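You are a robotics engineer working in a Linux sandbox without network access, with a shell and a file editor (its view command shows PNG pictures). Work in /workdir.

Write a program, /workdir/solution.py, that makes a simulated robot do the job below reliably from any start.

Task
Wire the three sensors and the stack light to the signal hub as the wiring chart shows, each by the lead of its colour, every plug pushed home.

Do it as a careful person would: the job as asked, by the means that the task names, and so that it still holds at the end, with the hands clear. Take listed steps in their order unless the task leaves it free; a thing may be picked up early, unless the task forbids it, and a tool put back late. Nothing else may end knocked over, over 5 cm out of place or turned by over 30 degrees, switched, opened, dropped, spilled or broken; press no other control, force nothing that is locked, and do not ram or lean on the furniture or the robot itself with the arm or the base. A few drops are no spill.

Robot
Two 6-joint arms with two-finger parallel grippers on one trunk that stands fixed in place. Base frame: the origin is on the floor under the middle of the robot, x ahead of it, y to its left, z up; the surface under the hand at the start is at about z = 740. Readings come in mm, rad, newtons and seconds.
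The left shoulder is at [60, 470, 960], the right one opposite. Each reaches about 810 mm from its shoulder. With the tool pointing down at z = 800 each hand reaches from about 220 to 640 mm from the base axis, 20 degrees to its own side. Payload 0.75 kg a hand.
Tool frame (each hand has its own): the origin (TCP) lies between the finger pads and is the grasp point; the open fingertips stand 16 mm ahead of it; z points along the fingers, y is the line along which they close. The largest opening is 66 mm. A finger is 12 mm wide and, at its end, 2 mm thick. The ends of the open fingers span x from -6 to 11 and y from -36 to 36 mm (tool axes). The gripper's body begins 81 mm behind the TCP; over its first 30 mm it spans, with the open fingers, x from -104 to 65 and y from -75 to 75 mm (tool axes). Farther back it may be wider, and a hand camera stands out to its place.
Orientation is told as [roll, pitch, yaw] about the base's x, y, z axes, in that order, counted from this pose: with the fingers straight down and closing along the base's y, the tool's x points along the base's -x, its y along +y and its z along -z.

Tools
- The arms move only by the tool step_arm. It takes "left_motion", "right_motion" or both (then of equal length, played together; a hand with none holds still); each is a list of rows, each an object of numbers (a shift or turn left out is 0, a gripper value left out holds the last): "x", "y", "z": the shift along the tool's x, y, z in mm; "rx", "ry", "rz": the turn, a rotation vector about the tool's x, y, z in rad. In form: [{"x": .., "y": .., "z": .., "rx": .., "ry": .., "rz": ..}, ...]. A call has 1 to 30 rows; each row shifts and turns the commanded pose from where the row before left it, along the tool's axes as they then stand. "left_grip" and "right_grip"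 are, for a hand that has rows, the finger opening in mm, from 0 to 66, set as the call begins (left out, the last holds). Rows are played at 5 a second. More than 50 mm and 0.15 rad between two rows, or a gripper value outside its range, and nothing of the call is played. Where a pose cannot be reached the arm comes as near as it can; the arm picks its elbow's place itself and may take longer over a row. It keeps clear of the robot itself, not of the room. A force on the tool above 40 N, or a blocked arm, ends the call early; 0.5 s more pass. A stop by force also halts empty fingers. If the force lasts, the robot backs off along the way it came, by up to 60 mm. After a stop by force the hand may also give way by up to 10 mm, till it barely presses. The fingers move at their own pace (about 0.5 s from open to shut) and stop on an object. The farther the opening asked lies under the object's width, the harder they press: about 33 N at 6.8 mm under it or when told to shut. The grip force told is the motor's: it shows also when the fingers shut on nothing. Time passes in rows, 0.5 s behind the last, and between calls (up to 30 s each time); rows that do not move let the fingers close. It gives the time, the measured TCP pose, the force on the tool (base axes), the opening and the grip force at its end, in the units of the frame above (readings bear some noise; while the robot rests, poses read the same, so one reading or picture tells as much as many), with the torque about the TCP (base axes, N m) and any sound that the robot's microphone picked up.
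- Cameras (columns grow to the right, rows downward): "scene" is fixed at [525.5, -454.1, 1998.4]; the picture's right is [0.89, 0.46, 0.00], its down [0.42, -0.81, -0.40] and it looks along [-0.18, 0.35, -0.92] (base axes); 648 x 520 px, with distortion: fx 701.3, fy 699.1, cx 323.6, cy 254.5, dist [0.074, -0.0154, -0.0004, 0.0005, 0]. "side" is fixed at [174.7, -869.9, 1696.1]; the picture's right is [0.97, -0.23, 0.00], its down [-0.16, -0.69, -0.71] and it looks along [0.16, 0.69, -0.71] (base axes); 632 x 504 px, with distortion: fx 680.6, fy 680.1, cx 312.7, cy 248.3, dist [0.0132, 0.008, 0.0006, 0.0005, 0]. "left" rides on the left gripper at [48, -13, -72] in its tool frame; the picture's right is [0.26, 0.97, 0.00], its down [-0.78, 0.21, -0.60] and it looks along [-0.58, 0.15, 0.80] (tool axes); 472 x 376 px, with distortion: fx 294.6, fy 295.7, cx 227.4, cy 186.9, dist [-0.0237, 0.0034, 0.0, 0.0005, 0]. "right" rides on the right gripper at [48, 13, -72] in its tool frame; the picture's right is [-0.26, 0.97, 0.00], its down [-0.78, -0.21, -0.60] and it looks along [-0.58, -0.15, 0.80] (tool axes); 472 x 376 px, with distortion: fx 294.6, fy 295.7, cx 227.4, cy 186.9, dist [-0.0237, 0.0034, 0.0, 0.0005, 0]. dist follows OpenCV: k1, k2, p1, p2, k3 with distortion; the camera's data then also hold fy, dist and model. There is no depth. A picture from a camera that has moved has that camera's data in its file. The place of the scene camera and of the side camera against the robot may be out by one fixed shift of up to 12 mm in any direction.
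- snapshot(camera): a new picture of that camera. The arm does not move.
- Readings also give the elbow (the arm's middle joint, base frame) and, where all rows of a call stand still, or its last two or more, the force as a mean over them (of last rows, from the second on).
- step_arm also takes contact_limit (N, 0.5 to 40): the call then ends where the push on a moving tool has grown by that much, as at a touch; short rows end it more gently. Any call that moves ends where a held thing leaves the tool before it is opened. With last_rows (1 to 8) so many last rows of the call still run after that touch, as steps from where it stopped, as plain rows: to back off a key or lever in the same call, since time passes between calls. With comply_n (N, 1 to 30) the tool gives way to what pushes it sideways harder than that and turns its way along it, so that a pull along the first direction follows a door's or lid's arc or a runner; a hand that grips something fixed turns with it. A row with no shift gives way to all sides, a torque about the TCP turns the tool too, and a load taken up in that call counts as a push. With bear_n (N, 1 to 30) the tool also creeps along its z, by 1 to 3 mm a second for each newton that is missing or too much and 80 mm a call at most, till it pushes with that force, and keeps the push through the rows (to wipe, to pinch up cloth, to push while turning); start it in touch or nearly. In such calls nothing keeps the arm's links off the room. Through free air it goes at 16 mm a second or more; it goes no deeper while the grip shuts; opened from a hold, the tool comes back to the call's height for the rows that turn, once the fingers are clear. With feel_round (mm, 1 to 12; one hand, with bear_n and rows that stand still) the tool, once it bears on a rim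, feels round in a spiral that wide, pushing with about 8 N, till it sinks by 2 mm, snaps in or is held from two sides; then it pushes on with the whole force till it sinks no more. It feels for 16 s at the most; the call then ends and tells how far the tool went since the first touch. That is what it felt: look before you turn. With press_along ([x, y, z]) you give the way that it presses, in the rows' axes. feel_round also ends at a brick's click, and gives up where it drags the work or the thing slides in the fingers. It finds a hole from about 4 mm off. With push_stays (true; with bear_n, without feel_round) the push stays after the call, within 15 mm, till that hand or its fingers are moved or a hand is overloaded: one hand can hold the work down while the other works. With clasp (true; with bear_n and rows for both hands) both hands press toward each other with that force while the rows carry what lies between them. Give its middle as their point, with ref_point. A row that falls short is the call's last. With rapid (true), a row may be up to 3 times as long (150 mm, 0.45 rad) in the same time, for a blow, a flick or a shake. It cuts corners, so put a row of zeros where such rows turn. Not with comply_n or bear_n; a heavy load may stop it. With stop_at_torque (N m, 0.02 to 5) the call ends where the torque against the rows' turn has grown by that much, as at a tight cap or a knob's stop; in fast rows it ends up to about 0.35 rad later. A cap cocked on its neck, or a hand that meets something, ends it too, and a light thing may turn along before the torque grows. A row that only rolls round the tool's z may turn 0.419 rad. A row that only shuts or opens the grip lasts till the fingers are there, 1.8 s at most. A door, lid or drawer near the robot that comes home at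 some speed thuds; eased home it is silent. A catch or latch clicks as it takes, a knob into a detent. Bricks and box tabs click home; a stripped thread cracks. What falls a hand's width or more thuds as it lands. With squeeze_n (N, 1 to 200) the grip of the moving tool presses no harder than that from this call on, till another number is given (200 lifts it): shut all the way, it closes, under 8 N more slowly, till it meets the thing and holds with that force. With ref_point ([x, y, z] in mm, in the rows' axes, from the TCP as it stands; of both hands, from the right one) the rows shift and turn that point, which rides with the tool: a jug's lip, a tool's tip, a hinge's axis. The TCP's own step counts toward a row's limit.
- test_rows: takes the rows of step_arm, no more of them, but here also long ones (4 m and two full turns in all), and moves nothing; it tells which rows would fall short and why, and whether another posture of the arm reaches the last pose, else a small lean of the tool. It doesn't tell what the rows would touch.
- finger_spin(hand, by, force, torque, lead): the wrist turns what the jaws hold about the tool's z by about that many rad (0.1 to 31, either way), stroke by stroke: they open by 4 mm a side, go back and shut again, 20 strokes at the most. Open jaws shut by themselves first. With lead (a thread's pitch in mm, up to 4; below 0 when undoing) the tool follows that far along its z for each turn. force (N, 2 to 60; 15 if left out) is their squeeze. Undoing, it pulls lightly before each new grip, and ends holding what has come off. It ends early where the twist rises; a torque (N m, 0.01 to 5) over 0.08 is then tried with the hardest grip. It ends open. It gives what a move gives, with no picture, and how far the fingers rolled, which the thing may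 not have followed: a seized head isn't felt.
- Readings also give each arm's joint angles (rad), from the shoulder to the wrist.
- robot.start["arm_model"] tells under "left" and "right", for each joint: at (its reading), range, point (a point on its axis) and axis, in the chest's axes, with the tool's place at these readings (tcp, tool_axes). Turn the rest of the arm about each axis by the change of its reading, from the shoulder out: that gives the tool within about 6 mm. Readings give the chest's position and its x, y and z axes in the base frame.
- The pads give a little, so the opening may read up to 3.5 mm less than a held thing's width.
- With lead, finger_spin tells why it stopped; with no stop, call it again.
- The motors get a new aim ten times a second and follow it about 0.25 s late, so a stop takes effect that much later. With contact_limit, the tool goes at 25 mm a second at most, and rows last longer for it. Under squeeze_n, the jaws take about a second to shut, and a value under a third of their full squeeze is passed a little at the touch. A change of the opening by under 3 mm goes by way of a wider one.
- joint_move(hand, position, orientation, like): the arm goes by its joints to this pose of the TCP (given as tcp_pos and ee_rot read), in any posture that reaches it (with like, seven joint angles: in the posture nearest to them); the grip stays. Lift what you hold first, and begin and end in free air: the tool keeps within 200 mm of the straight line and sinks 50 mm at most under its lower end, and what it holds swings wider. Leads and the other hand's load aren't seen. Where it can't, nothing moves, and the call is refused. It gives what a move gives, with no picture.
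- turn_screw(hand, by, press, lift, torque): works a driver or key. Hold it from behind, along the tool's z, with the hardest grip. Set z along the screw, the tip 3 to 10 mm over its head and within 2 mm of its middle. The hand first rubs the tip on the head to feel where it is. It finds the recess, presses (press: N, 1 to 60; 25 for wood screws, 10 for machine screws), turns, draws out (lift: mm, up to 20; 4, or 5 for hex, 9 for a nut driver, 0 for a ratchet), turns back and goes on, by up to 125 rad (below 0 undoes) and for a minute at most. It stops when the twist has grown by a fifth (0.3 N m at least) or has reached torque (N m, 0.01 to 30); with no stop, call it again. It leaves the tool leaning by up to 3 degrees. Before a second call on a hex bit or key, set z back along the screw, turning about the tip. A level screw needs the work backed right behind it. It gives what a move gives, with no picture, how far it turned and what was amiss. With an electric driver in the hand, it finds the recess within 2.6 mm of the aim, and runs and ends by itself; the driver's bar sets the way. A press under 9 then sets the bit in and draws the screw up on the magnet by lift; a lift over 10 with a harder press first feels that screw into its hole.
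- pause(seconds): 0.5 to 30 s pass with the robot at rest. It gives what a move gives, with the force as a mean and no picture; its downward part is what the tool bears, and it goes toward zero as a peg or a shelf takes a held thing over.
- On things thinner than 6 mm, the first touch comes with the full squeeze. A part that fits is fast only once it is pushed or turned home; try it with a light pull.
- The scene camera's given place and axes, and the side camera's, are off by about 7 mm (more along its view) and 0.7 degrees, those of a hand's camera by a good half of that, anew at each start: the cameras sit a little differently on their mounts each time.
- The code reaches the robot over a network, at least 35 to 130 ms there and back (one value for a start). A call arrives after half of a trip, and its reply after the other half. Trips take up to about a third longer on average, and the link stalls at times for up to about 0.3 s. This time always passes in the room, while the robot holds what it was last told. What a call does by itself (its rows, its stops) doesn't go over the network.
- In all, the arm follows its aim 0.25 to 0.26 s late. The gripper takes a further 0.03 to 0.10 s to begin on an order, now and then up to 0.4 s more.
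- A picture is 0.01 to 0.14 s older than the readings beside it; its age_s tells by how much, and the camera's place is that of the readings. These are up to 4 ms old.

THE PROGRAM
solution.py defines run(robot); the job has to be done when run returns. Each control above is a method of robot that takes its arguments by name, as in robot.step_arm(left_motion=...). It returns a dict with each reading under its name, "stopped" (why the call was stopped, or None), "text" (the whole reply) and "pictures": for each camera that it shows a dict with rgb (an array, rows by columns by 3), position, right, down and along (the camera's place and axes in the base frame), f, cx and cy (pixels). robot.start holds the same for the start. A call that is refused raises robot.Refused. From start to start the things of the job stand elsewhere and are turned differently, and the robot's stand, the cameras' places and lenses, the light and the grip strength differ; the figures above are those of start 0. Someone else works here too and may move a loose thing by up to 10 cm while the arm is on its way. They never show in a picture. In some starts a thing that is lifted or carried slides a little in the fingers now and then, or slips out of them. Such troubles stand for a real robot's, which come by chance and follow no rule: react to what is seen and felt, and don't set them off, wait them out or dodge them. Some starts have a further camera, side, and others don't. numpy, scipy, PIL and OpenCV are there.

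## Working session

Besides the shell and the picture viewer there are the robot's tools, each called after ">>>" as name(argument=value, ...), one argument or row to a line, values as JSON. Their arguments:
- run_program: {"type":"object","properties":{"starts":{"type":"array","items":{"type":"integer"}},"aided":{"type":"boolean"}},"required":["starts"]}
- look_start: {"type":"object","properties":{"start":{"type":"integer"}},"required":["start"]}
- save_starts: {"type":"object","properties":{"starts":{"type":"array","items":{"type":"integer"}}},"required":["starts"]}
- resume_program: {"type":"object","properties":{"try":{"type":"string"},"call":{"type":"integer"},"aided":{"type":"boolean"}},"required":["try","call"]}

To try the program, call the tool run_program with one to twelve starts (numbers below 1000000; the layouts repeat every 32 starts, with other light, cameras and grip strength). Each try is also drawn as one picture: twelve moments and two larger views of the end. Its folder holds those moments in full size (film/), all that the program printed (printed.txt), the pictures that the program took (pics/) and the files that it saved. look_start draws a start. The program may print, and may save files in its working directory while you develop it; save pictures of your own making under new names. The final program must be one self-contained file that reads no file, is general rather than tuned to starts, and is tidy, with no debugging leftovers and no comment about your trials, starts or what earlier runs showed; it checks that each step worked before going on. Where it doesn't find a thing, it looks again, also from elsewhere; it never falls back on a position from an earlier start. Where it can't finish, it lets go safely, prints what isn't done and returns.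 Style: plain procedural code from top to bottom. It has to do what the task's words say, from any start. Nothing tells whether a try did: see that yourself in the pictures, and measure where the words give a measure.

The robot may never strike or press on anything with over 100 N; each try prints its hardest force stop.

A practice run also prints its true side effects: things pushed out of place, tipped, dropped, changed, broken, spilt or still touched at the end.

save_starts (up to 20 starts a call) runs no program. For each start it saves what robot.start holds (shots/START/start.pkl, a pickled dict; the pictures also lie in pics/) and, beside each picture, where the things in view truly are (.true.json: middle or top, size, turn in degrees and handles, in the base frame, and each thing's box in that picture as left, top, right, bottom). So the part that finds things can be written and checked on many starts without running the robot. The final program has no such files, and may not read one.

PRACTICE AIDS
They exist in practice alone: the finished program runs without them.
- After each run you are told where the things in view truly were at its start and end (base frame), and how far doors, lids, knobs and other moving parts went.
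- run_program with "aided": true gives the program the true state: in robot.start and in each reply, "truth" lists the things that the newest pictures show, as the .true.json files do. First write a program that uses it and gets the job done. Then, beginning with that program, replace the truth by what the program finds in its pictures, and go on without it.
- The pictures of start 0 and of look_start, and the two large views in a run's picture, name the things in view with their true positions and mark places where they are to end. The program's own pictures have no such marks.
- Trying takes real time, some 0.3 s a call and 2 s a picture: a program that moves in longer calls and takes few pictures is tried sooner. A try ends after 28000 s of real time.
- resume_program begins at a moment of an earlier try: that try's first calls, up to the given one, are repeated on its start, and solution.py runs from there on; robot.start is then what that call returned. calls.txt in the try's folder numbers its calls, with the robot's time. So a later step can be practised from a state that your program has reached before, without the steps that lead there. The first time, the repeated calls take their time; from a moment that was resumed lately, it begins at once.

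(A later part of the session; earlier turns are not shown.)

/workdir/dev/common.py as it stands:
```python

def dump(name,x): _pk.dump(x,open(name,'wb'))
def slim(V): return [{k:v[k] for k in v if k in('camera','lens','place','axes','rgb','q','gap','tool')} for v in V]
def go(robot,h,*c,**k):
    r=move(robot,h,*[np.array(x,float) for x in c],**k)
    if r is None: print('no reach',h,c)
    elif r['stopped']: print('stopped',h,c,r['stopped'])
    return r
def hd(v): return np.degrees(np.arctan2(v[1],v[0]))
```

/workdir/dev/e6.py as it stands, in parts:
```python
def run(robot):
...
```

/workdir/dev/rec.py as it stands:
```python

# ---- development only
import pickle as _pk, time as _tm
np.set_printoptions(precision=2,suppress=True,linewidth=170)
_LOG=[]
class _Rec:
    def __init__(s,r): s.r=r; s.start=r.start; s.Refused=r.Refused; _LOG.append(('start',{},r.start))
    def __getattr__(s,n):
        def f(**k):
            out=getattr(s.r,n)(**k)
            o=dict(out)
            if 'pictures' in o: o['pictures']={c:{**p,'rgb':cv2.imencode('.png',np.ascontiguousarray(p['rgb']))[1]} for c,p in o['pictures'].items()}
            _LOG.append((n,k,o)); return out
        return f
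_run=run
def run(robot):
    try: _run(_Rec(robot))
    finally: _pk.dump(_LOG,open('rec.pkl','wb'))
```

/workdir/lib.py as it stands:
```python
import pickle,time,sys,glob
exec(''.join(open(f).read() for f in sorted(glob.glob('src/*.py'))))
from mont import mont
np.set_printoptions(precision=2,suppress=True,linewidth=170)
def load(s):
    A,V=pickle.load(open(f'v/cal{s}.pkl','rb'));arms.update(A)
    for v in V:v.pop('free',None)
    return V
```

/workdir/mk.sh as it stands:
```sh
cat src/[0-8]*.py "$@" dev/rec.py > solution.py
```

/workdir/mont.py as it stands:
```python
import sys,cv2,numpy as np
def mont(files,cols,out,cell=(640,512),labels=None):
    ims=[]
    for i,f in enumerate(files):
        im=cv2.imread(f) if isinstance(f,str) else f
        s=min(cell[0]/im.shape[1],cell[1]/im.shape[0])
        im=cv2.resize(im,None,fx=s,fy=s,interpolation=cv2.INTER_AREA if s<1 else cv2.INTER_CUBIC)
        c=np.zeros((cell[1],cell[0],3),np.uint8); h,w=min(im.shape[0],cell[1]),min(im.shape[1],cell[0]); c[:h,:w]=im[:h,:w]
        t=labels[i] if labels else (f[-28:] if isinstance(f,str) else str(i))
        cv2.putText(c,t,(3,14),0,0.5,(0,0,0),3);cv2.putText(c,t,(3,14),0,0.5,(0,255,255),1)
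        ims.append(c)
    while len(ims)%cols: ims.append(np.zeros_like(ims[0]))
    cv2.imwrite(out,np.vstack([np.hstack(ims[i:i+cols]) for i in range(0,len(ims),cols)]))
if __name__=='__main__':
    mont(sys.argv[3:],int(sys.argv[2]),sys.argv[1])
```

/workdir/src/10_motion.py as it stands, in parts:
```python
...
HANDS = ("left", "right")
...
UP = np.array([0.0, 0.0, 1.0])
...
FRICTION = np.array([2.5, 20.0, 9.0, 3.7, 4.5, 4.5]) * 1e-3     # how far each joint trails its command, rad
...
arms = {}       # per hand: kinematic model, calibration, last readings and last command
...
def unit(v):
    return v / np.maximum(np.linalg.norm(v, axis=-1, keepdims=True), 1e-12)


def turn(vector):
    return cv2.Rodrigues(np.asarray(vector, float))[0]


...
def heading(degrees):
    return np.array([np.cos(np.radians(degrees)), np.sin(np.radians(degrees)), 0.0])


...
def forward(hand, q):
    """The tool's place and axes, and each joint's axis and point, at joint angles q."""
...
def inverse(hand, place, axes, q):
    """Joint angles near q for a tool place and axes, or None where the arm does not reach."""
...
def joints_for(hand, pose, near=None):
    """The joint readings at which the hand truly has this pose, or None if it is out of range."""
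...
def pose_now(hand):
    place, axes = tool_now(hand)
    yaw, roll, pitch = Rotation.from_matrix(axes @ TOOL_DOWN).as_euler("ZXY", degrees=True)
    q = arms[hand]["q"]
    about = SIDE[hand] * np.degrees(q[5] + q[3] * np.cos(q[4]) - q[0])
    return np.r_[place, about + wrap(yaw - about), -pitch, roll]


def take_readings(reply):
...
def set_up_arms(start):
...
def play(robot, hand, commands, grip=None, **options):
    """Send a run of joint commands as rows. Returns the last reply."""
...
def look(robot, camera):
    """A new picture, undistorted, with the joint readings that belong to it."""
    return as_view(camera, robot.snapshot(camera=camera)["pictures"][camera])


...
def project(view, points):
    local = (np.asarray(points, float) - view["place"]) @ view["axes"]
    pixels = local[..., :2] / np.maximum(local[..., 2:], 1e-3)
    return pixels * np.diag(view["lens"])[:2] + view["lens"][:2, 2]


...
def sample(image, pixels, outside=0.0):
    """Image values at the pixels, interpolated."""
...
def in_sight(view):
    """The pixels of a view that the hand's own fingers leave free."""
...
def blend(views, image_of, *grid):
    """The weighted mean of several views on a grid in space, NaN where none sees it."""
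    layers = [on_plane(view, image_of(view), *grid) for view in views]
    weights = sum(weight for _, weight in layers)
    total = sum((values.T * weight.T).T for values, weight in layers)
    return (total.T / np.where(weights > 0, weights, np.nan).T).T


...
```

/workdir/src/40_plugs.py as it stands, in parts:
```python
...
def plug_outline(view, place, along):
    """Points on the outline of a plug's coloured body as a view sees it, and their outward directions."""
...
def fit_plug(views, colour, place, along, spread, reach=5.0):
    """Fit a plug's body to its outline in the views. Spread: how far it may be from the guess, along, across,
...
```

View /workdir/v/a.png

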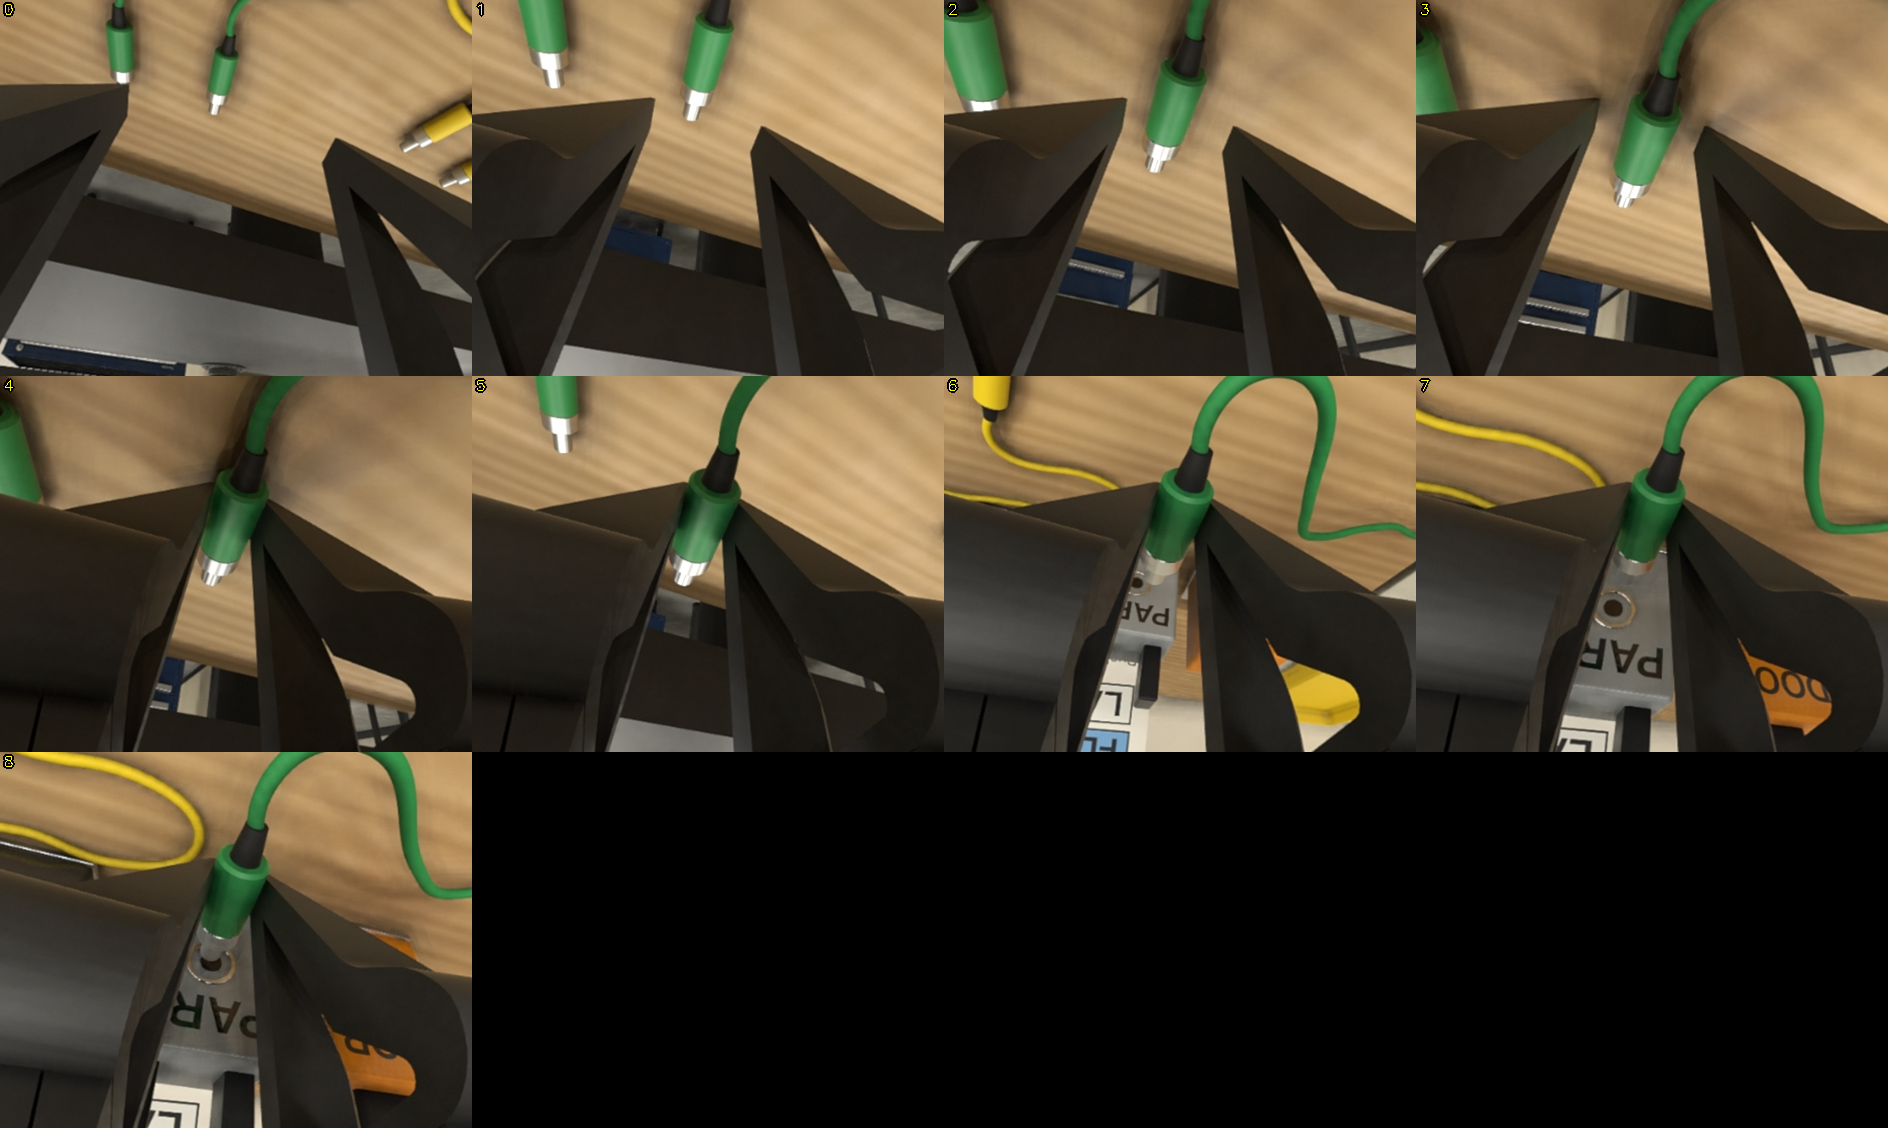

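View /workdir/runs/008_start0/film.png

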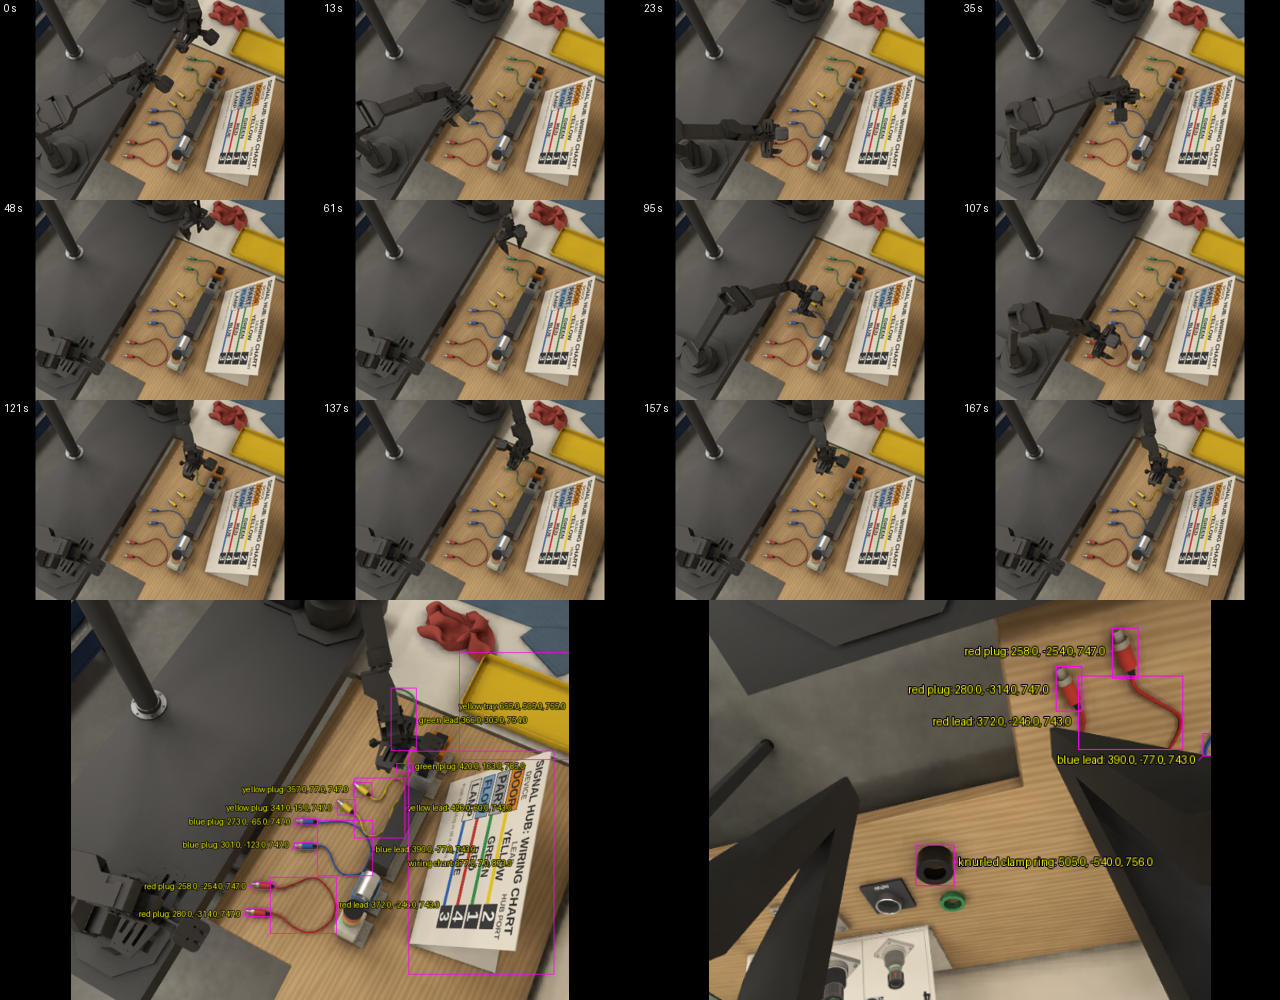

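```bash
cd /workdir; ls runs/008_start0/film runs/008_start0/pics; cat runs/008_start0/calls.txt | tail -32; python - <<'E'
import pickle
R=pickle.load(open('runs/008_start0/rec.pkl','rb'))
for n,k,o in R:
    if 'truth' in o and n=='snapshot': print(o['t'] if 't' in o else '',[(t['name'][6:],t['centre'],t.get('yaw'),t.get('tilt'),t.get('corners')) for t in o['truth'] if 'green' in t['name']])
E
```

```text
runs/008_start0/film:
00_0s.png
01_13s.png
02_23s.png
03_35s.png
04_48s.png
05_61s.png
06_95s.png
07_107s.png
08_121s.png
09_137s.png
10_157s.png
11_167s.png

runs/008_start0/pics:
110_left.json
110_left.png
113_left.json
113_left.png
118_left.json
118_left.png
124_left.json
124_left.png
126_left.json
126_left.png
128_left.json
128_left.png
131_left.json
131_left.png
137_left.json
137_left.png
143_left.json
143_left.png
89 129.8 s step_arm
90 135.9 s step_arm
91 136.0 s snapshot
92 137.5 s step_arm
93 137.6 s snapshot
94 139.2 s step_arm
95 140.2 s step_arm
96 141.3 s step_arm
97 142.3 s step_arm
98 142.5 s snapshot
99 143.7 s step_arm
100 144.8 s step_arm
101 145.8 s step_arm
102 146.8 s step_arm
103 147.0 s snapshot
104 148.8 s step_arm
105 149.0 s snapshot
106 150.6 s step_arm
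107 150.8 s snapshot
108 156.7 s step_arm
109 156.9 s snapshot
110 158.2 s step_arm
111 159.3 s step_arm
112 160.4 s step_arm
113 161.4 s step_arm
114 162.6 s step_arm
115 162.7 s snapshot
116 164.1 s step_arm
117 165.1 s step_arm
118 166.2 s step_arm
119 167.2 s step_arm
120 167.3 s snapshot
 [('lead', [412.0, 253.0, 743.0], None, None, [[338.0, 300.0, 747.0], [407.0, 179.0, 742.0], [448.0, 187.0, 742.0], [435.0, 319.0, 742.0]]), ('plug', [312.0, 295.0, 747.0], 101.0, 90, None), ('plug', [324.0, 232.0, 747.0], 101.0, 90, None)]
 [('lead', [412.0, 253.0, 743.0], None, None, [[338.0, 300.0, 747.0], [407.0, 179.0, 742.0], [448.0, 187.0, 742.0], [435.0, 319.0, 742.0]]), ('plug', [312.0, 295.0, 747.0], 101.0, 90, None), ('plug', [324.0, 232.0, 747.0], 101.0, 90, None)]
 [('lead', [412.0, 253.0, 743.0], None, None, [[338.0, 300.0, 747.0], [407.0, 179.0, 742.0], [448.0, 187.0, 742.0], [435.0, 319.0, 742.0]]), ('plug', [312.0, 295.0, 747.0], 101.0, 90, None), ('plug', [324.0, 232.0, 747.0], 101.0, 90, None)]
 [('lead', [412.0, 253.0, 743.0], None, None, [[338.0, 300.0, 747.0], [407.0, 179.0, 742.0], [448.0, 187.0, 742.0], [435.0, 319.0, 742.0]]), ('plug', [312.0, 295.0, 747.0], 101.0, 90, None), ('plug', [324.0, 232.0, 747.0], 101.0, 90, None)]
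 [('lead', [413.0, 252.0, 743.0], None, None, [[338.0, 300.0, 747.0], [404.0, 181.0, 742.0], [446.0, 182.0, 742.0], [435.0, 319.0, 742.0]]), ('plug', [312.0, 295.0, 747.0], 101.0, 90, None), ('plug', [325.0, 230.0, 748.0], 102.0, 90, None)]
 [('lead', [412.0, 253.0, 763.0], None, None, [[338.0, 300.0, 747.0], [402.0, 184.0, 783.0], [445.0, 189.0, 766.0], [436.0, 319.0, 742.0]]), ('plug', [312.0, 295.0, 747.0], 101.0, 90, None), ('plug', [324.0, 231.0, 804.0], 101.0, 91, None)]
 [('lead', [349.0, 288.0, 777.0], None, None, [[284.0, 353.0, 748.0], [306.0, 171.0, 830.0], [326.0, 167.0, 832.0], [373.0, 378.0, 743.0]]), ('plug', [260.0, 343.0, 748.0], 113.0, 90, None), ('plug', [352.0, 166.0, 833.0], -91.0, 90, None)]
 [('lead', [359.0, 303.0, 754.0], None, None, [[258.0, 385.0, 746.0], [359.0, 166.0, 784.0], [375.0, 166.0, 785.0], [348.0, 399.0, 742.0]]), ('plug', [232.0, 385.0, 746.0], 90.0, 90, None), ('plug', [401.0, 166.0, 786.0], -91.0, 90, None)]
 [('lead', [366.0, 303.0, 754.0], None, None, [[258.0, 385.0, 746.0], [379.0, 164.0, 784.0], [394.0, 163.0, 785.0], [349.0, 398.0, 742.0]]), ('plug', [232.0, 385.0, 746.0], 90.0, 90, None), ('plug', [420.0, 163.0, 785.0], -90.0, 90, None)]
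```

```bash
cd /workdir; cat > t5.py <<'E'
exec(open('lib.py').read())
A,V,S,yaw,P=pickle.load(open('runs/007_start0/S.pkl','rb'));arms.update(A)
W=pickle.load(open('runs/008_start0/S.pkl','rb'))[1]
p=min(P['green'],key=lambda p:p['place'][1])
vs=[v for v in V if sample(in_sight(v),project(v,p['place'][None]+np.array([[-15],[0],[15]])*p['along'])).min()>.9]
vs=sorted(vs,key=lambda v:np.linalg.norm(v['place']-p['place']))[:6]+W[:4]
f=fit_plug(vs,'green',p['place'],p['along'],np.array([5,5,8,.3,.3]));print(f)
out=[]
def show(v,f,k=5):
    u=project(v,f['place']);M=np.array([[k,0,300-k*u[0]],[0,k,400-k*u[1]]]);im=cv2.warpAffine(v['rgb'][:,:,::-1].copy(),M,(600,800),flags=cv2.INTER_CUBIC)
    ac=unit(np.cross(f['along'],v['place']-f['place']))
    ex=[project(v,f['place']+s*f['along']+r*ac) for s,r in((33,0),(33,3.5),(33,-3.5),(21,7.5),(21,-7.5),(-23,2.8),(-23,-2.8),(-13,4.5),(-13,-4.5))]
    for q in list(plug_outline(v,f['place'],f['along'])[0])+ex:cv2.circle(im,tuple((M@[*q,1]).round().astype(int)),2,(255,0,255),-1)
    return im
f['along']=unit(f['along']*[1,1,0])
for v in W[1:4]:out.append(show(v,f))
mont(out,3,'v/a.png',cell=(600,800))
E
python t5.py
```

```text
{'place': array([330.32, 233.67, 749.51]), 'along': array([-0.98, -0.2 , -0.05]), 'fit': np.float64(0.8625)}
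```

View /workdir/v/a.png

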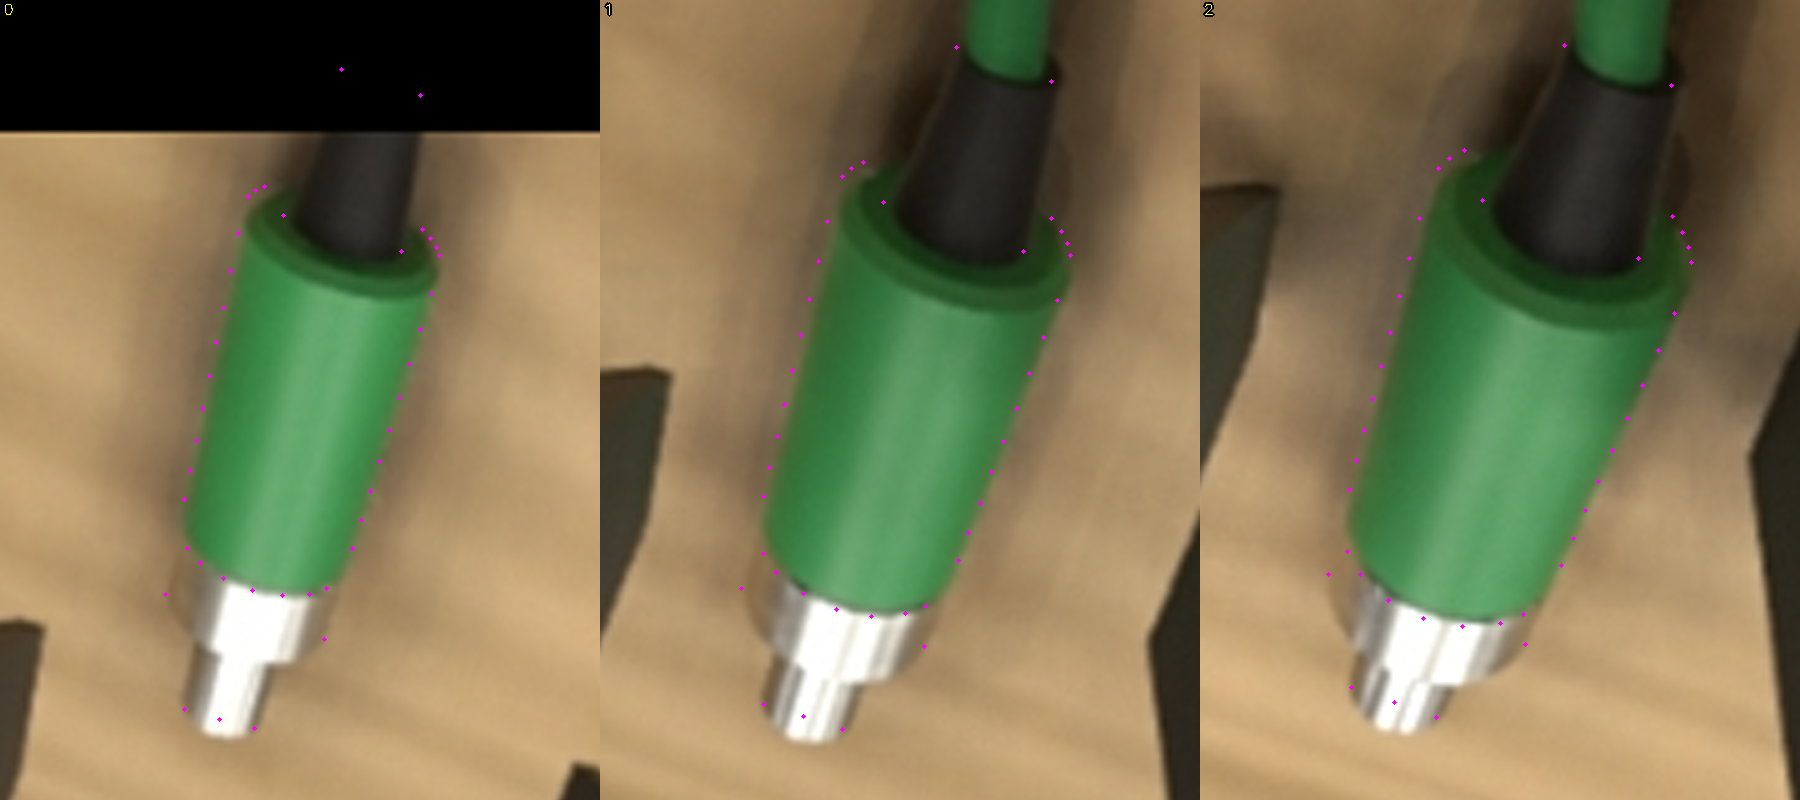

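```bash
cd /workdir; cat > src/40_plugs.py <<'E'


# ---------------------------------------------------------------- seeing plugs

RADIUS, HALF_BODY, TIP = 7.5, 13.0, 33.0        # a plug's coloured body, and its tip from the body's middle
PURITY = {"red": (0.30, 0.58), "yellow": (0.34, 0.58), "green": (0.02, 0.32), "blue": (0.02, 0.35)}
DIM = np.array([7.5, 13.0, 12.3, 13.0, 23.0])


def excess(rgb, colour):
    r, g, b = np.moveaxis(np.asarray(rgb, np.float32), -1, 0)
    if colour == "yellow":
        return np.minimum(r, g) - b - np.maximum(0, np.abs(r - g) - 0.25 * r)
    return {"red": r - np.maximum(g, b), "green": g - np.maximum(r, b), "blue": b - np.maximum(r, g)}[colour]


def tint(rgb, colour):
    """How far pixels have a lead's colour, from 0 to 1."""
    low, high = PURITY[colour]
    return np.clip((excess(rgb, colour) / (np.max(rgb, -1) + 8.0) - low) / (high - low), 0, 1)


def tint_of(view, colour):
    if colour not in view:
        view[colour] = tint(cv2.GaussianBlur(view["rgb"].astype(np.float32), (0, 0), 0.7), colour)
    return view[colour]


def spot_plugs(views, colour, height):
    """Rough places and directions of the plugs of a colour that lie about level at a height, the likeliest first."""
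    corner = np.array([110, -560, height])
    grid = corner, [0, 2, 0], [2, 0, 0], (560, 265)
    coloured = blend(views, lambda view: tint_of(view, colour), *grid)
    cells = np.argwhere(cv2.blur(np.nan_to_num(coloured), (5, 5)) > 0.6)
    if not len(cells):
        return []
    light = blend(views, lambda view: view["rgb"].max(2), *grid)
    dark = 1 - np.clip(light / np.nanmedian(light) / 0.7, 0, 1)
    angles = np.radians(np.arange(0, 360, 10))

    def mean(image, along, across):
        s, v = (a.ravel() / 2 for a in np.meshgrid(along, across))
        steps = np.stack([np.outer(np.sin(angles), s) + np.outer(np.cos(angles), v),
                          np.outer(np.cos(angles), s) - np.outer(np.sin(angles), v)], -1)
        return sample(np.nan_to_num(image, nan=0.25), cells[:, None, None, ::-1] + steps).mean(-1)

    body = [-10, -5, 0, 5, 10]
    score = (mean(coloured, body, [-5, 0, 5]) - mean(coloured, body, [-12, 12]) - mean(coloured, [18, 22, 28], [-3, 0, 3])
             - mean(coloured, [-18, -21], [-6, 0, 6]) + 0.4 * mean(dark, [-17, -20], [0]) - 0.4 * mean(dark, [17, 20], [-4, 0, 4]))
    plugs = []
    for k in np.argsort(-score.max(1)):
        place = corner + np.r_[2 * cells[k], 0]
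        if score[k].max() > 0.4 and all(np.linalg.norm(place - other["place"]) > 14 for other in plugs):
            plugs.append({"place": place, "along": heading(10 * score[k].argmax()), "score": score[k].max()})
    return plugs


def plug_outline(view, place, along, from_behind):
    """Points where a plug's colour ends as a view sees it, and the directions in which it ends."""
    to_camera = view["place"] - place
    facing = unit(to_camera - to_camera @ along * along)
    across = np.cross(along, facing)
    graze = np.arccos(min(RADIUS / (to_camera @ facing), 0.9))
    side, arc = np.linspace(-10, 11, 8), np.radians(np.linspace(-45, 45, 5))
    s = np.r_[side, side, np.repeat([DIM[1], -DIM[3] if from_behind else -DIM[2], -DIM[4]], [5, 5, 3])][:, None]
    radius = np.repeat([DIM[0], 4.8 if from_behind else DIM[0], 2.5 if from_behind else 2.9], [21, 5, 3])[:, None]
    angle = np.r_[np.full(8, graze), np.full(8, -graze), arc, arc, arc[1:4]][:, None]
    outward = np.cos(angle) * facing + np.sin(angle) * across
    points, on_side = place + s * along + radius * outward, np.arange(29)[:, None] < 16
    pixels = project(view, points)
    normal = unit(project(view, points + 0.1 * np.where(on_side, along, np.cross(along, outward))) - pixels)[:, ::-1] * [1, -1]
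    beyond = project(view, points + np.where(on_side, outward, np.repeat([1, -1, 1], [21, 5, 3])[:, None] * along))
    return pixels, normal * np.sign((normal * (beyond - pixels)).sum(1, keepdims=True))


def colour_edges(view, colour, pixels, normal, width):
    """Where a colour ends along the normals through some pixels; whether it clearly does; whether that is in sight."""
    steps = np.arange(-width - 3, width + 3, 0.25)
    lines = pixels[:, None] + steps[:, None] * normal[:, None]
    profile, free = sample(tint_of(view, colour), lines), sample(in_sight(view), lines) > 0.99
    drop = (profile[:, :-16] - profile[:, 16:]) * (free[:, :-16] & free[:, 16:]) * (1 - 0.3 * np.abs(steps[8:-8] / steps[0]))
    slope = -ndimage.gaussian_filter1d(excess(sample(view["rgb"], lines), colour), 2.5, axis=1, order=1)
    slope = slope * (np.abs(steps - steps[8:-8][drop.argmax(1), None]) < 2.6)
    peak = np.maximum(slope - 0.6 * slope.max(1, keepdims=True), 0) + 1e-9
    return pixels + (peak @ steps / peak.sum(1))[:, None] * normal, drop.max(1) > 0.22, free[:, len(steps) // 2]


def fit_plug(views, colour, place, along, spread, reach=5.0):
    """Fit a plug's body to its outline in the views. Spread: how far it may be from the guess, along, across,
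    upward (mm), and in yaw and pitch (rad). The answer's "fit" is the share of the outline that agrees."""
    across = unit(np.cross(UP, along))
    frame = np.array([along, across, np.cross(along, across)])
    values, fit = np.zeros(5), 0.0

    def posed(values):
        return place + values[:3] @ frame, unit(np.r_[1, values[3:]] @ frame)

    for width in reach * np.array([1, 0.7, 0.4, 0.25, 0.25]):
        edges, visible = [], 0
        for view in views:
            behind = (view["place"] - posed(values)[0]) @ posed(values)[1] < -22
            pixels, normal = plug_outline(view, *posed(values), behind)
            found, clear, free = colour_edges(view, colour, pixels, normal, width * view["lens"][0, 0] / np.linalg.norm(view["place"] - place))
            edges.append((view, behind, found, normal, clear))
            visible += free.sum()

        def misses(values):
            return np.concatenate([((plug_outline(view, *posed(values), behind)[0] - found) * normal).sum(1)[clear]
                                   for view, behind, found, normal, clear in edges])

        values = least_squares(lambda v: np.r_[misses(v), 0.6 * v / spread], values, x_scale=[1, 1, 1, 0.05, 0.05],
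                               loss="soft_l1", f_scale=max(0.5, width / 2), max_nfev=8).x
        fit = (np.abs(misses(values)) < 1.5).sum() / max(visible, 12)
    place, along = posed(values)
    fit_plug.edges = edges
    return {"place": place, "along": along, "fit": fit}
E
cat > t5.py <<'E'
exec(open('lib.py').read())
D=[]
for run in('007_start0','007_start5'):
  A,V,S,yaw,P=pickle.load(open(f'runs/{run}/S.pkl','rb'));arms.update(A)
  for c in P:
   for p in P[c]:
    vs=[v for v in V if sample(in_sight(v),project(v,p['place'][None]+np.array([[-15],[0],[15]])*p['along'])).min()>.9]
    vs=sorted(vs,key=lambda v:np.linalg.norm(v['place']-p['place']))[:10]
    if run[-1]=='0' and c=='green':vs+=pickle.load(open('runs/008_start0/S.pkl','rb'))[1][:4]
    f=fit_plug(vs,c,p['place'],p['along'],np.array([5,5,8,.3,.3]));E=fit_plug.edges
    def res(x):
        DIM[:]=x[4:];DIM[1]=13
        return np.r_[np.concatenate([((plug_outline(v,x[:3],heading(x[3]),b)[0]-fo)*n).sum(1)[cl] for v,b,fo,n,cl in E]),(x[4:]-D0)*.1]
    D0=DIM.copy();r=least_squares(res,np.r_[f['place'],np.degrees(np.arctan2(*f['along'][1::-1])),D0],loss='soft_l1',f_scale=.5);DIM[:]=D0
    print(c,len(vs),sum(e[1] for e in E),f['place'],'%.1f'%np.degrees(f['along'][2]),'%.2f'%f['fit'],r.x,'%.2f'%np.median(abs(r.fun)))
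E
python t5.py
```

```text
red 4 2 [ 267.91 -251.31  751.38] 2.0 1.00 [ 268.15 -251.1   751.31 -159.54    6.93   13.     12.36   13.2    22.24] 0.27
red 5 2 [ 290.41 -311.04  751.26] 2.3 0.99 [ 290.66 -310.87  751.18 -159.81    6.93   13.     12.63   13.02   22.29] 0.17
yellow 9 2 [349.54  14.74 750.84] 0.7 0.99 [349.71  14.68 751.1  166.69   6.9   13.    12.51  13.1   22.43] 0.30
yellow 10 1 [364.54  76.69 749.96] 1.0 0.97 [364.71  76.74 750.11 166.54   7.05  13.    12.57  13.2   22.48] 0.31
green 12 4 [330.57 233.68 749.19] 0.3 0.94 [ 330.47  233.63  749.38 -168.93    7.26   13.     12.85   13.33   23.14] 0.55
green 9 4 [317.84 296.42 748.9 ] 0.1 0.99 [ 317.71  296.44  748.77 -168.49    7.46   13.     13.1    13.09   22.83] 0.41
blue 6 3 [281.24 -61.95 750.73] -0.3 0.94 [ 281.01  -62.    750.55 -153.52    7.81   13.     13.01   13.69   22.4 ] 0.30
blue 10 5 [ 309.7  -118.85  750.53] -0.3 0.94 [ 309.45 -118.95  750.37 -153.77    7.76   13.     13.3    13.69   22.5 ] 0.24
red 2 2 [ 255.08 -252.43  746.86] -0.4 1.00 [ 255.02 -252.06  747.49 -149.15    6.93   13.     12.3    12.86   22.7 ] 0.15
red 4 3 [ 287.46 -306.67  747.27] -1.2 1.00 [ 287.39 -306.55  747.58 -149.39    6.99   13.     12.49   12.82   22.51] 0.10
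yellow 7 1 [308.56  42.98 746.8 ] 0.8 1.00 [ 308.64   43.03  746.93 -161.24    7.12   13.     12.6    12.76   22.66] 0.16
yellow 8 1 [329.08 -17.53 746.8 ] 1.2 1.00 [ 329.22  -17.45  746.96 -161.32    7.08   13.     12.54   12.8    22.5 ] 0.16
green 5 1 [268.41 202.85 746.8 ] 0.7 0.98 [ 268.49  202.87  746.79 -168.03    7.17   13.     12.8    12.48   22.58] 0.10
green 4 0 [281.53 140.37 746.9 ] 1.3 1.00 [ 281.56  140.31  747.08 -167.93    7.14   13.     12.79   13.     22.69] 0.10
blue 9 2 [ 323.51 -170.15  747.08] 0.8 0.95 [ 323.46 -170.28  746.79 -146.17    7.65   13.     13.2    13.2    22.81] 0.23
blue 5 4 [ 287.65 -117.24  747.27] 0.5 1.00 [ 287.71 -117.23  747.1  -145.87    7.74   13.     12.97   13.04   22.7 ] 0.14
```

```bash
cd /workdir; python - <<'E'
s=open('src/40_plugs.py').read()
a=s.index("    slope = -ndimage");b=s.index("    peak = np.maximum(slope")
s=s[:a]+'''    slope = ndimage.gaussian_filter1d(sample(view["rgb"], lines), 2.5, axis=1, order=1)
    slope = slope * (np.abs(steps - steps[8:-8][drop.argmax(1), None]) < 2.6)[..., None]
    change = slope.sum(1, keepdims=True)
    slope = (slope * (change - MIX * change.mean(2, keepdims=True))).sum(2)
'''+s[b:]
s=s.replace("DIM = np","MIX = 0\nDIM = np")
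open('src/40_plugs.py','w').write(s)
E
for m in 0 0.8 1; do sed -i "s/^MIX = .*/MIX = $m/" src/40_plugs.py; echo $m; python t5.py | sed 's/\[[^]]*\]//' ; done
```

```text
0
red 4 2  1.8 0.99 [ 267.89 -251.26  751.15 -159.35    6.95   13.     12.47   13.03   22.71] 0.20
red 5 2  1.1 0.99 [ 290.55 -311.13  750.72 -159.5     7.07   13.     12.72   12.26   22.71] 0.15
yellow 9 2  0.5 0.98 [349.63  14.67 751.59 166.55   6.71  13.    12.55  13.09  22.43] 0.31
yellow 10 1  0.6 0.96 [364.7   76.83 750.22 166.44   7.05  13.    12.64  13.13  22.58] 0.34
green 12 4  1.0 0.94 [ 330.17  233.51  749.18 -168.95    7.35   13.     12.96   13.51   23.55] 0.47
green 9 4  -0.5 0.97 [ 317.45  296.36  748.54 -168.41    7.56   13.     13.25   13.28   23.44] 0.39
blue 6 3  0.3 0.96 [ 281.1   -61.88  751.06 -153.34    7.1    13.     12.34   13.17   22.89] 0.32
blue 10 5  0.5 0.95 [ 309.59 -118.74  750.71 -153.56    7.13   13.     12.53   12.93   22.73] 0.26
red 2 2  -1.5 1.00 [ 254.68 -252.32  746.53 -148.55    7.3    13.     12.3    12.93   23.1 ] 0.21
red 4 3  -1.1 0.99 [ 287.27 -306.88  747.29 -148.08    7.02   13.     12.67   12.5    23.05] 0.19
yellow 7 1  0.4 1.00 [ 308.64   42.98  747.27 -161.02    7.08   13.     12.54   12.66   22.7 ] 0.16
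yellow 8 1  0.8 1.00 [ 329.22  -17.5   747.22 -161.15    7.04   13.     12.51   12.62   22.61] 0.19
green 5 2  -0.9 0.99 [ 268.2   202.69  746.41 -168.54    7.4    13.     13.02   12.7    23.16] 0.14
green 4 1  -1.1 0.99 [ 281.26  140.19  746.5  -168.03    7.43   13.     12.93   12.85   23.23] 0.13
blue 9 3  -0.2 0.97 [ 323.45 -170.2   747.06 -146.27    7.24   13.     12.78   12.73   23.18] 0.27
blue 5 4  -1.6 0.99 [ 287.7  -117.22  747.46 -145.43    7.19   13.     12.45   12.54   23.04] 0.14
0.8
red 4 2  2.0 0.99 [ 268.01 -251.16  751.31 -159.33    6.94   13.     12.42   13.17   22.48] 0.24
red 5 2  1.7 0.99 [ 290.6  -310.97  751.07 -159.71    6.96   13.     12.67   12.63   22.53] 0.15
yellow 9 2  0.5 0.99 [349.67  14.68 751.3  166.59   6.81  13.    12.54  13.08  22.45] 0.28
yellow 10 1  0.8 0.96 [364.69  76.78 750.17 166.55   7.04  13.    12.62  13.16  22.56] 0.33
green 12 4  0.8 0.94 [ 330.32  233.6   749.4  -168.98    7.25   13.     12.78   13.48   23.43] 0.50
green 9 4  -0.2 0.99 [ 317.58  296.37  748.75 -168.58    7.47   13.     13.06   13.25   23.25] 0.37
blue 6 3  0.1 0.97 [ 281.2   -61.84  750.84 -153.52    7.19   13.     12.34   13.14   22.66] 0.35
blue 10 5  0.6 0.95 [ 309.68 -118.75  750.66 -153.58    7.17   13.     12.55   12.96   22.58] 0.24
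red 2 2  -0.5 1.00 [ 254.84 -252.29  746.91 -148.44    7.08   13.     12.3    12.92   22.92] 0.14
red 4 3  -0.7 1.00 [ 287.29 -306.68  747.45 -148.92    7.02   13.     12.58   12.64   22.85] 0.14
yellow 7 1  0.5 1.00 [ 308.62   43.    747.08 -161.16    7.1    13.     12.6    12.72   22.71] 0.15
yellow 8 1  0.8 1.00 [ 329.2   -17.48  747.07 -161.21    7.04   13.     12.55   12.7    22.62] 0.17
green 5 1  0.0 0.98 [ 268.29  202.78  746.64 -168.27    7.24   13.     12.9    12.55   23.02] 0.11
green 4 1  -0.4 1.00 [ 281.38  140.25  746.84 -168.02    7.22   13.     12.81   12.79   23.04] 0.10
blue 9 3  0.3 0.98 [ 323.54 -170.16  747.01 -146.06    7.25   13.     12.76   12.83   23.05] 0.24
blue 5 4  -1.2 1.00 [ 287.76 -117.17  747.35 -145.7     7.23   13.     12.49   12.58   22.89] 0.11
1
red 4 2  2.2 1.00 [ 268.15 -251.1   751.38 -159.51    6.91   13.     12.33   13.2    22.24] 0.28
red 5 2  2.3 0.99 [ 290.66 -310.88  751.2  -159.82    6.9    13.     12.62   13.     22.33] 0.17
yellow 9 2  0.7 0.99 [349.69  14.68 751.12 166.67   6.88  13.    12.53  13.13  22.44] 0.30
yellow 10 1  1.0 0.97 [364.7   76.75 750.11 166.49   7.04  13.    12.59  13.25  22.49] 0.32
green 12 4  0.3 0.94 [ 330.56  233.65  749.41 -168.94    7.23   13.     12.57   13.25   23.12] 0.52
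green 9 4  0.2 0.99 [ 317.82  296.4   748.81 -168.53    7.43   13.     12.81   13.04   22.86] 0.37
blue 6 3  0.3 0.96 [ 281.32  -61.79  750.78 -153.51    7.21   13.     12.3    13.14   22.24] 0.31
blue 10 5  0.5 0.95 [ 309.79 -118.73  750.63 -153.69    7.17   13.     12.53   13.02   22.28] 0.22
red 2 2  -0.4 1.00 [ 255.03 -252.07  747.48 -149.04    6.89   13.     12.3    12.84   22.68] 0.16
red 4 3  -0.9 1.00 [ 287.39 -306.56  747.58 -149.33    6.96   13.     12.47   12.8    22.57] 0.10
yellow 7 1  0.8 1.00 [ 308.62   43.02  746.94 -161.26    7.1    13.     12.62   12.82   22.65] 0.16
yellow 8 1  1.1 1.00 [ 329.21  -17.45  746.97 -161.26    7.05   13.     12.55   12.83   22.52] 0.17
green 5 1  0.8 0.99 [ 268.52  202.87  746.76 -168.06    7.16   13.     12.7    12.48   22.66] 0.09
green 4 0  1.3 1.00 [ 281.62  140.31  747.06 -167.93    7.11   13.     12.67   13.     22.7 ] 0.09
blue 9 2  0.9 0.97 [ 323.65 -170.1   746.96 -146.03    7.25   13.     12.78   12.82   22.71] 0.22
blue 5 4  -0.0 1.00 [ 287.87 -117.12  747.21 -145.88    7.24   13.     12.51   12.7    22.62] 0.12
```

```bash
cd /workdir; python - <<'E'
s=open('src/40_plugs.py').read()
s=s.replace("MIX = 1\n","").replace("MIX *","0.8 *").replace("DIM = np.array([7.5, 13.0, 12.3, 13.0, 23.0])\n","").replace("RADIUS, HALF_BODY, TIP = 7.5, 13.0, 33.0        # a plug's coloured body, and its tip from the body's middle","RADIUS, HALF_BODY, BOOT, TIP = 7.2, 13.0, 23.0, 33.0    # a plug's coloured body; boot end and tip from its middle")
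s=s.replace("[DIM[1], -DIM[3] if from_behind else -DIM[2], -DIM[4]]","[HALF_BODY, -HALF_BODY if from_behind else 0.4 - HALF_BODY, -BOOT]").replace("DIM[0]","RADIUS")
open('src/40_plugs.py','w').write(s)
E
cat > t6.py <<'E'
exec(open('lib.py').read())
A,V,S,yaw,P=pickle.load(open('runs/007_start0/S.pkl','rb'));arms.update(A)
W=pickle.load(open('runs/008_start0/S.pkl','rb'))[1]
p=min(P['green'],key=lambda p:p['place'][1])
for vs in (W[:2],W[1:2],W[2:3],W[3:4],W[:4]):
  f=fit_plug(vs,'green',p['place'],p['along'],np.array([5,5,8,.3,.3]));print(f)
pl,ax=W[3]['tool'];a,b=ax.T@(f['place']-pl),ax.T@unit(f['along']*[1,1,0]);print(a,b)
for v in W[4:]:
  pl,ax=v['tool'];o=fit_plug([v],'green',pl+ax@a,ax@b,np.array([3,1,3,.02,.2]),3);print('held',ax.T@(o['place']-pl),ax.T@o['along'],o['fit'],o['place']+TIP*o['along']-S[1])
# stiffness
R=pickle.load(open('runs/006_start0/rec.pkl','rb'));set_up_arms(R[0][2]);X={h:[] for h in HANDS}
for n,k,o in R[1:]:
  if n!='step_arm':continue
  take_readings(o)
  for h in HANDS:
    if h+'_motion' in k:
      q=arms[h]['command']
      for r in k[h+'_motion']:
        p,a=forward(h,q)[:2];q=inverse(h,p+a@[r['x'],r['y'],r['z']],a@turn([r['rx'],r['ry'],r['rz']]),q)
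      arms[h]['command']=q;p,a,ja,jp=forward(h,arms[h]['q']);J=np.c_[np.cross(ja,p-jp)/1000,ja]
      X[h].append(np.r_[q-arms[h]['q'],J@np.r_[o[h+'_ft_force'],o[h+'_torque']]])
for h in HANDS:
  x=np.array(X[h])
  for j in range(6):print(h,j,np.polyfit(x[:,j],x[:,6+j],1),np.corrcoef(x[:,j],x[:,6+j])[0,1],x[:,6+j].std())
E
python t6.py
```

```text
{'place': array([331.71, 234.01, 751.89]), 'along': array([-0.98, -0.2 , -0.03]), 'fit': np.float64(1.0)}
{'place': array([331.08, 233.69, 750.69]), 'along': array([-0.98, -0.2 , -0.01]), 'fit': np.float64(1.0)}
{'place': array([330.96, 233.52, 750.07]), 'along': array([-0.98, -0.19,  0.02]), 'fit': np.float64(1.0)}
{'place': array([331.16, 233.66, 749.91]), 'along': array([-0.98, -0.19,  0.02]), 'fit': np.float64(1.0)}
{'place': array([330.35, 233.42, 749.31]), 'along': array([-0.98, -0.19,  0.04]), 'fit': np.float64(0.9823008849557522)}
[ 0.84 -0.98 10.02] [-0.97 -0.02  0.26]
held [ 0.38  0.24 10.69] [-0.98 -0.    0.19] 1.0 [-158.63   57.32  -35.98]
held [ 0.27  0.3  10.85] [-0.98 -0.    0.19] 1.0 [-160.27   58.58   20.64]
held [ 0.66  0.16 10.72] [-0.98 -0.02  0.2 ] 0.9375 [-74.56   0.83  48.39]
held [ 0.83  0.19 10.53] [-0.98 -0.01  0.21] 1.0 [-25.5    0.93   1.61]
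held [ 1.15  0.06 10.06] [-0.98 -0.01  0.22] 1.0 [-6.47 -1.49  1.61]
left 0 [-26.6    0.01] -0.2429465930726078 0.4958237236802068
left 1 [5.79 0.3 ] 0.13155000655338803 0.7100199380473867
left 2 [-70.44   0.05] -0.29099241890580674 2.382504441806871
left 3 [7.96 0.02] 0.1968209367192903 0.23931616973822753
left 4 [-81.31  -0.54] -0.4470354587100181 1.5441158961337296
left 5 [1.31 0.  ] 0.33421270677248105 0.02266791611055216
right 0 [12.54 -0.06] 0.195938624053871 0.3268993645584516
right 1 [12.91  0.42] 0.24291909292934366 0.7821205859062511
right 2 [-157.35   -0.23] -0.5270262388987563 2.467134584003982
right 3 [-2.09  0.02] -0.09091234870182317 0.16814996712015978
right 4 [-81.33   0.01] -0.3280741926453381 1.563151014630902
right 5 [0.23 0.02] 0.07756736511809269 0.02251544781360318
```

```bash
cd /workdir; cat > dev/e7.py <<'E'
def run(robot):
    A,V,S,yaw,pre=_pk.load(open('/workdir/runs/008_start0/S.pkl','rb'));arms.update(A);take_readings(robot.start)
    h,col,k='left','green',1;W=[];arm=arms[h]
    arm['lag']=np.array([-FRICTION,FRICTION])
    I=heading(yaw);q0=arm['q'].copy();c0=arm['command'].copy()
    start=pose_now(h)
    way=np.sign(joints_for(h,pre+np.r_[10*I,0,0,0],q0)-joints_for(h,pre,q0));print(way,(c0-q0)*1000)
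    for d in list(range(2,44,3))+[30,20,14,8,4,14]:
        q=joints_for(h,pre+np.r_[d*I,0,0,0],q0)
        r=play(robot,h,[q+way*FRICTION]*2)
        print(d,pose_now(h)-pre,arm['force'],r['stopped'],[l for l in r['text'].split('\n') if 'sound' in l or 'click' in l or 'hear' in l],arm['gap'])
        if d in(11,20,41,4):W.append(look(robot,h))
    print(r.keys())
    dump('S.pkl',(arms,slim(W),S,yaw,pre))
E
sh mk.sh dev/common.py dev/e7.py
```

```text
(no output)
```

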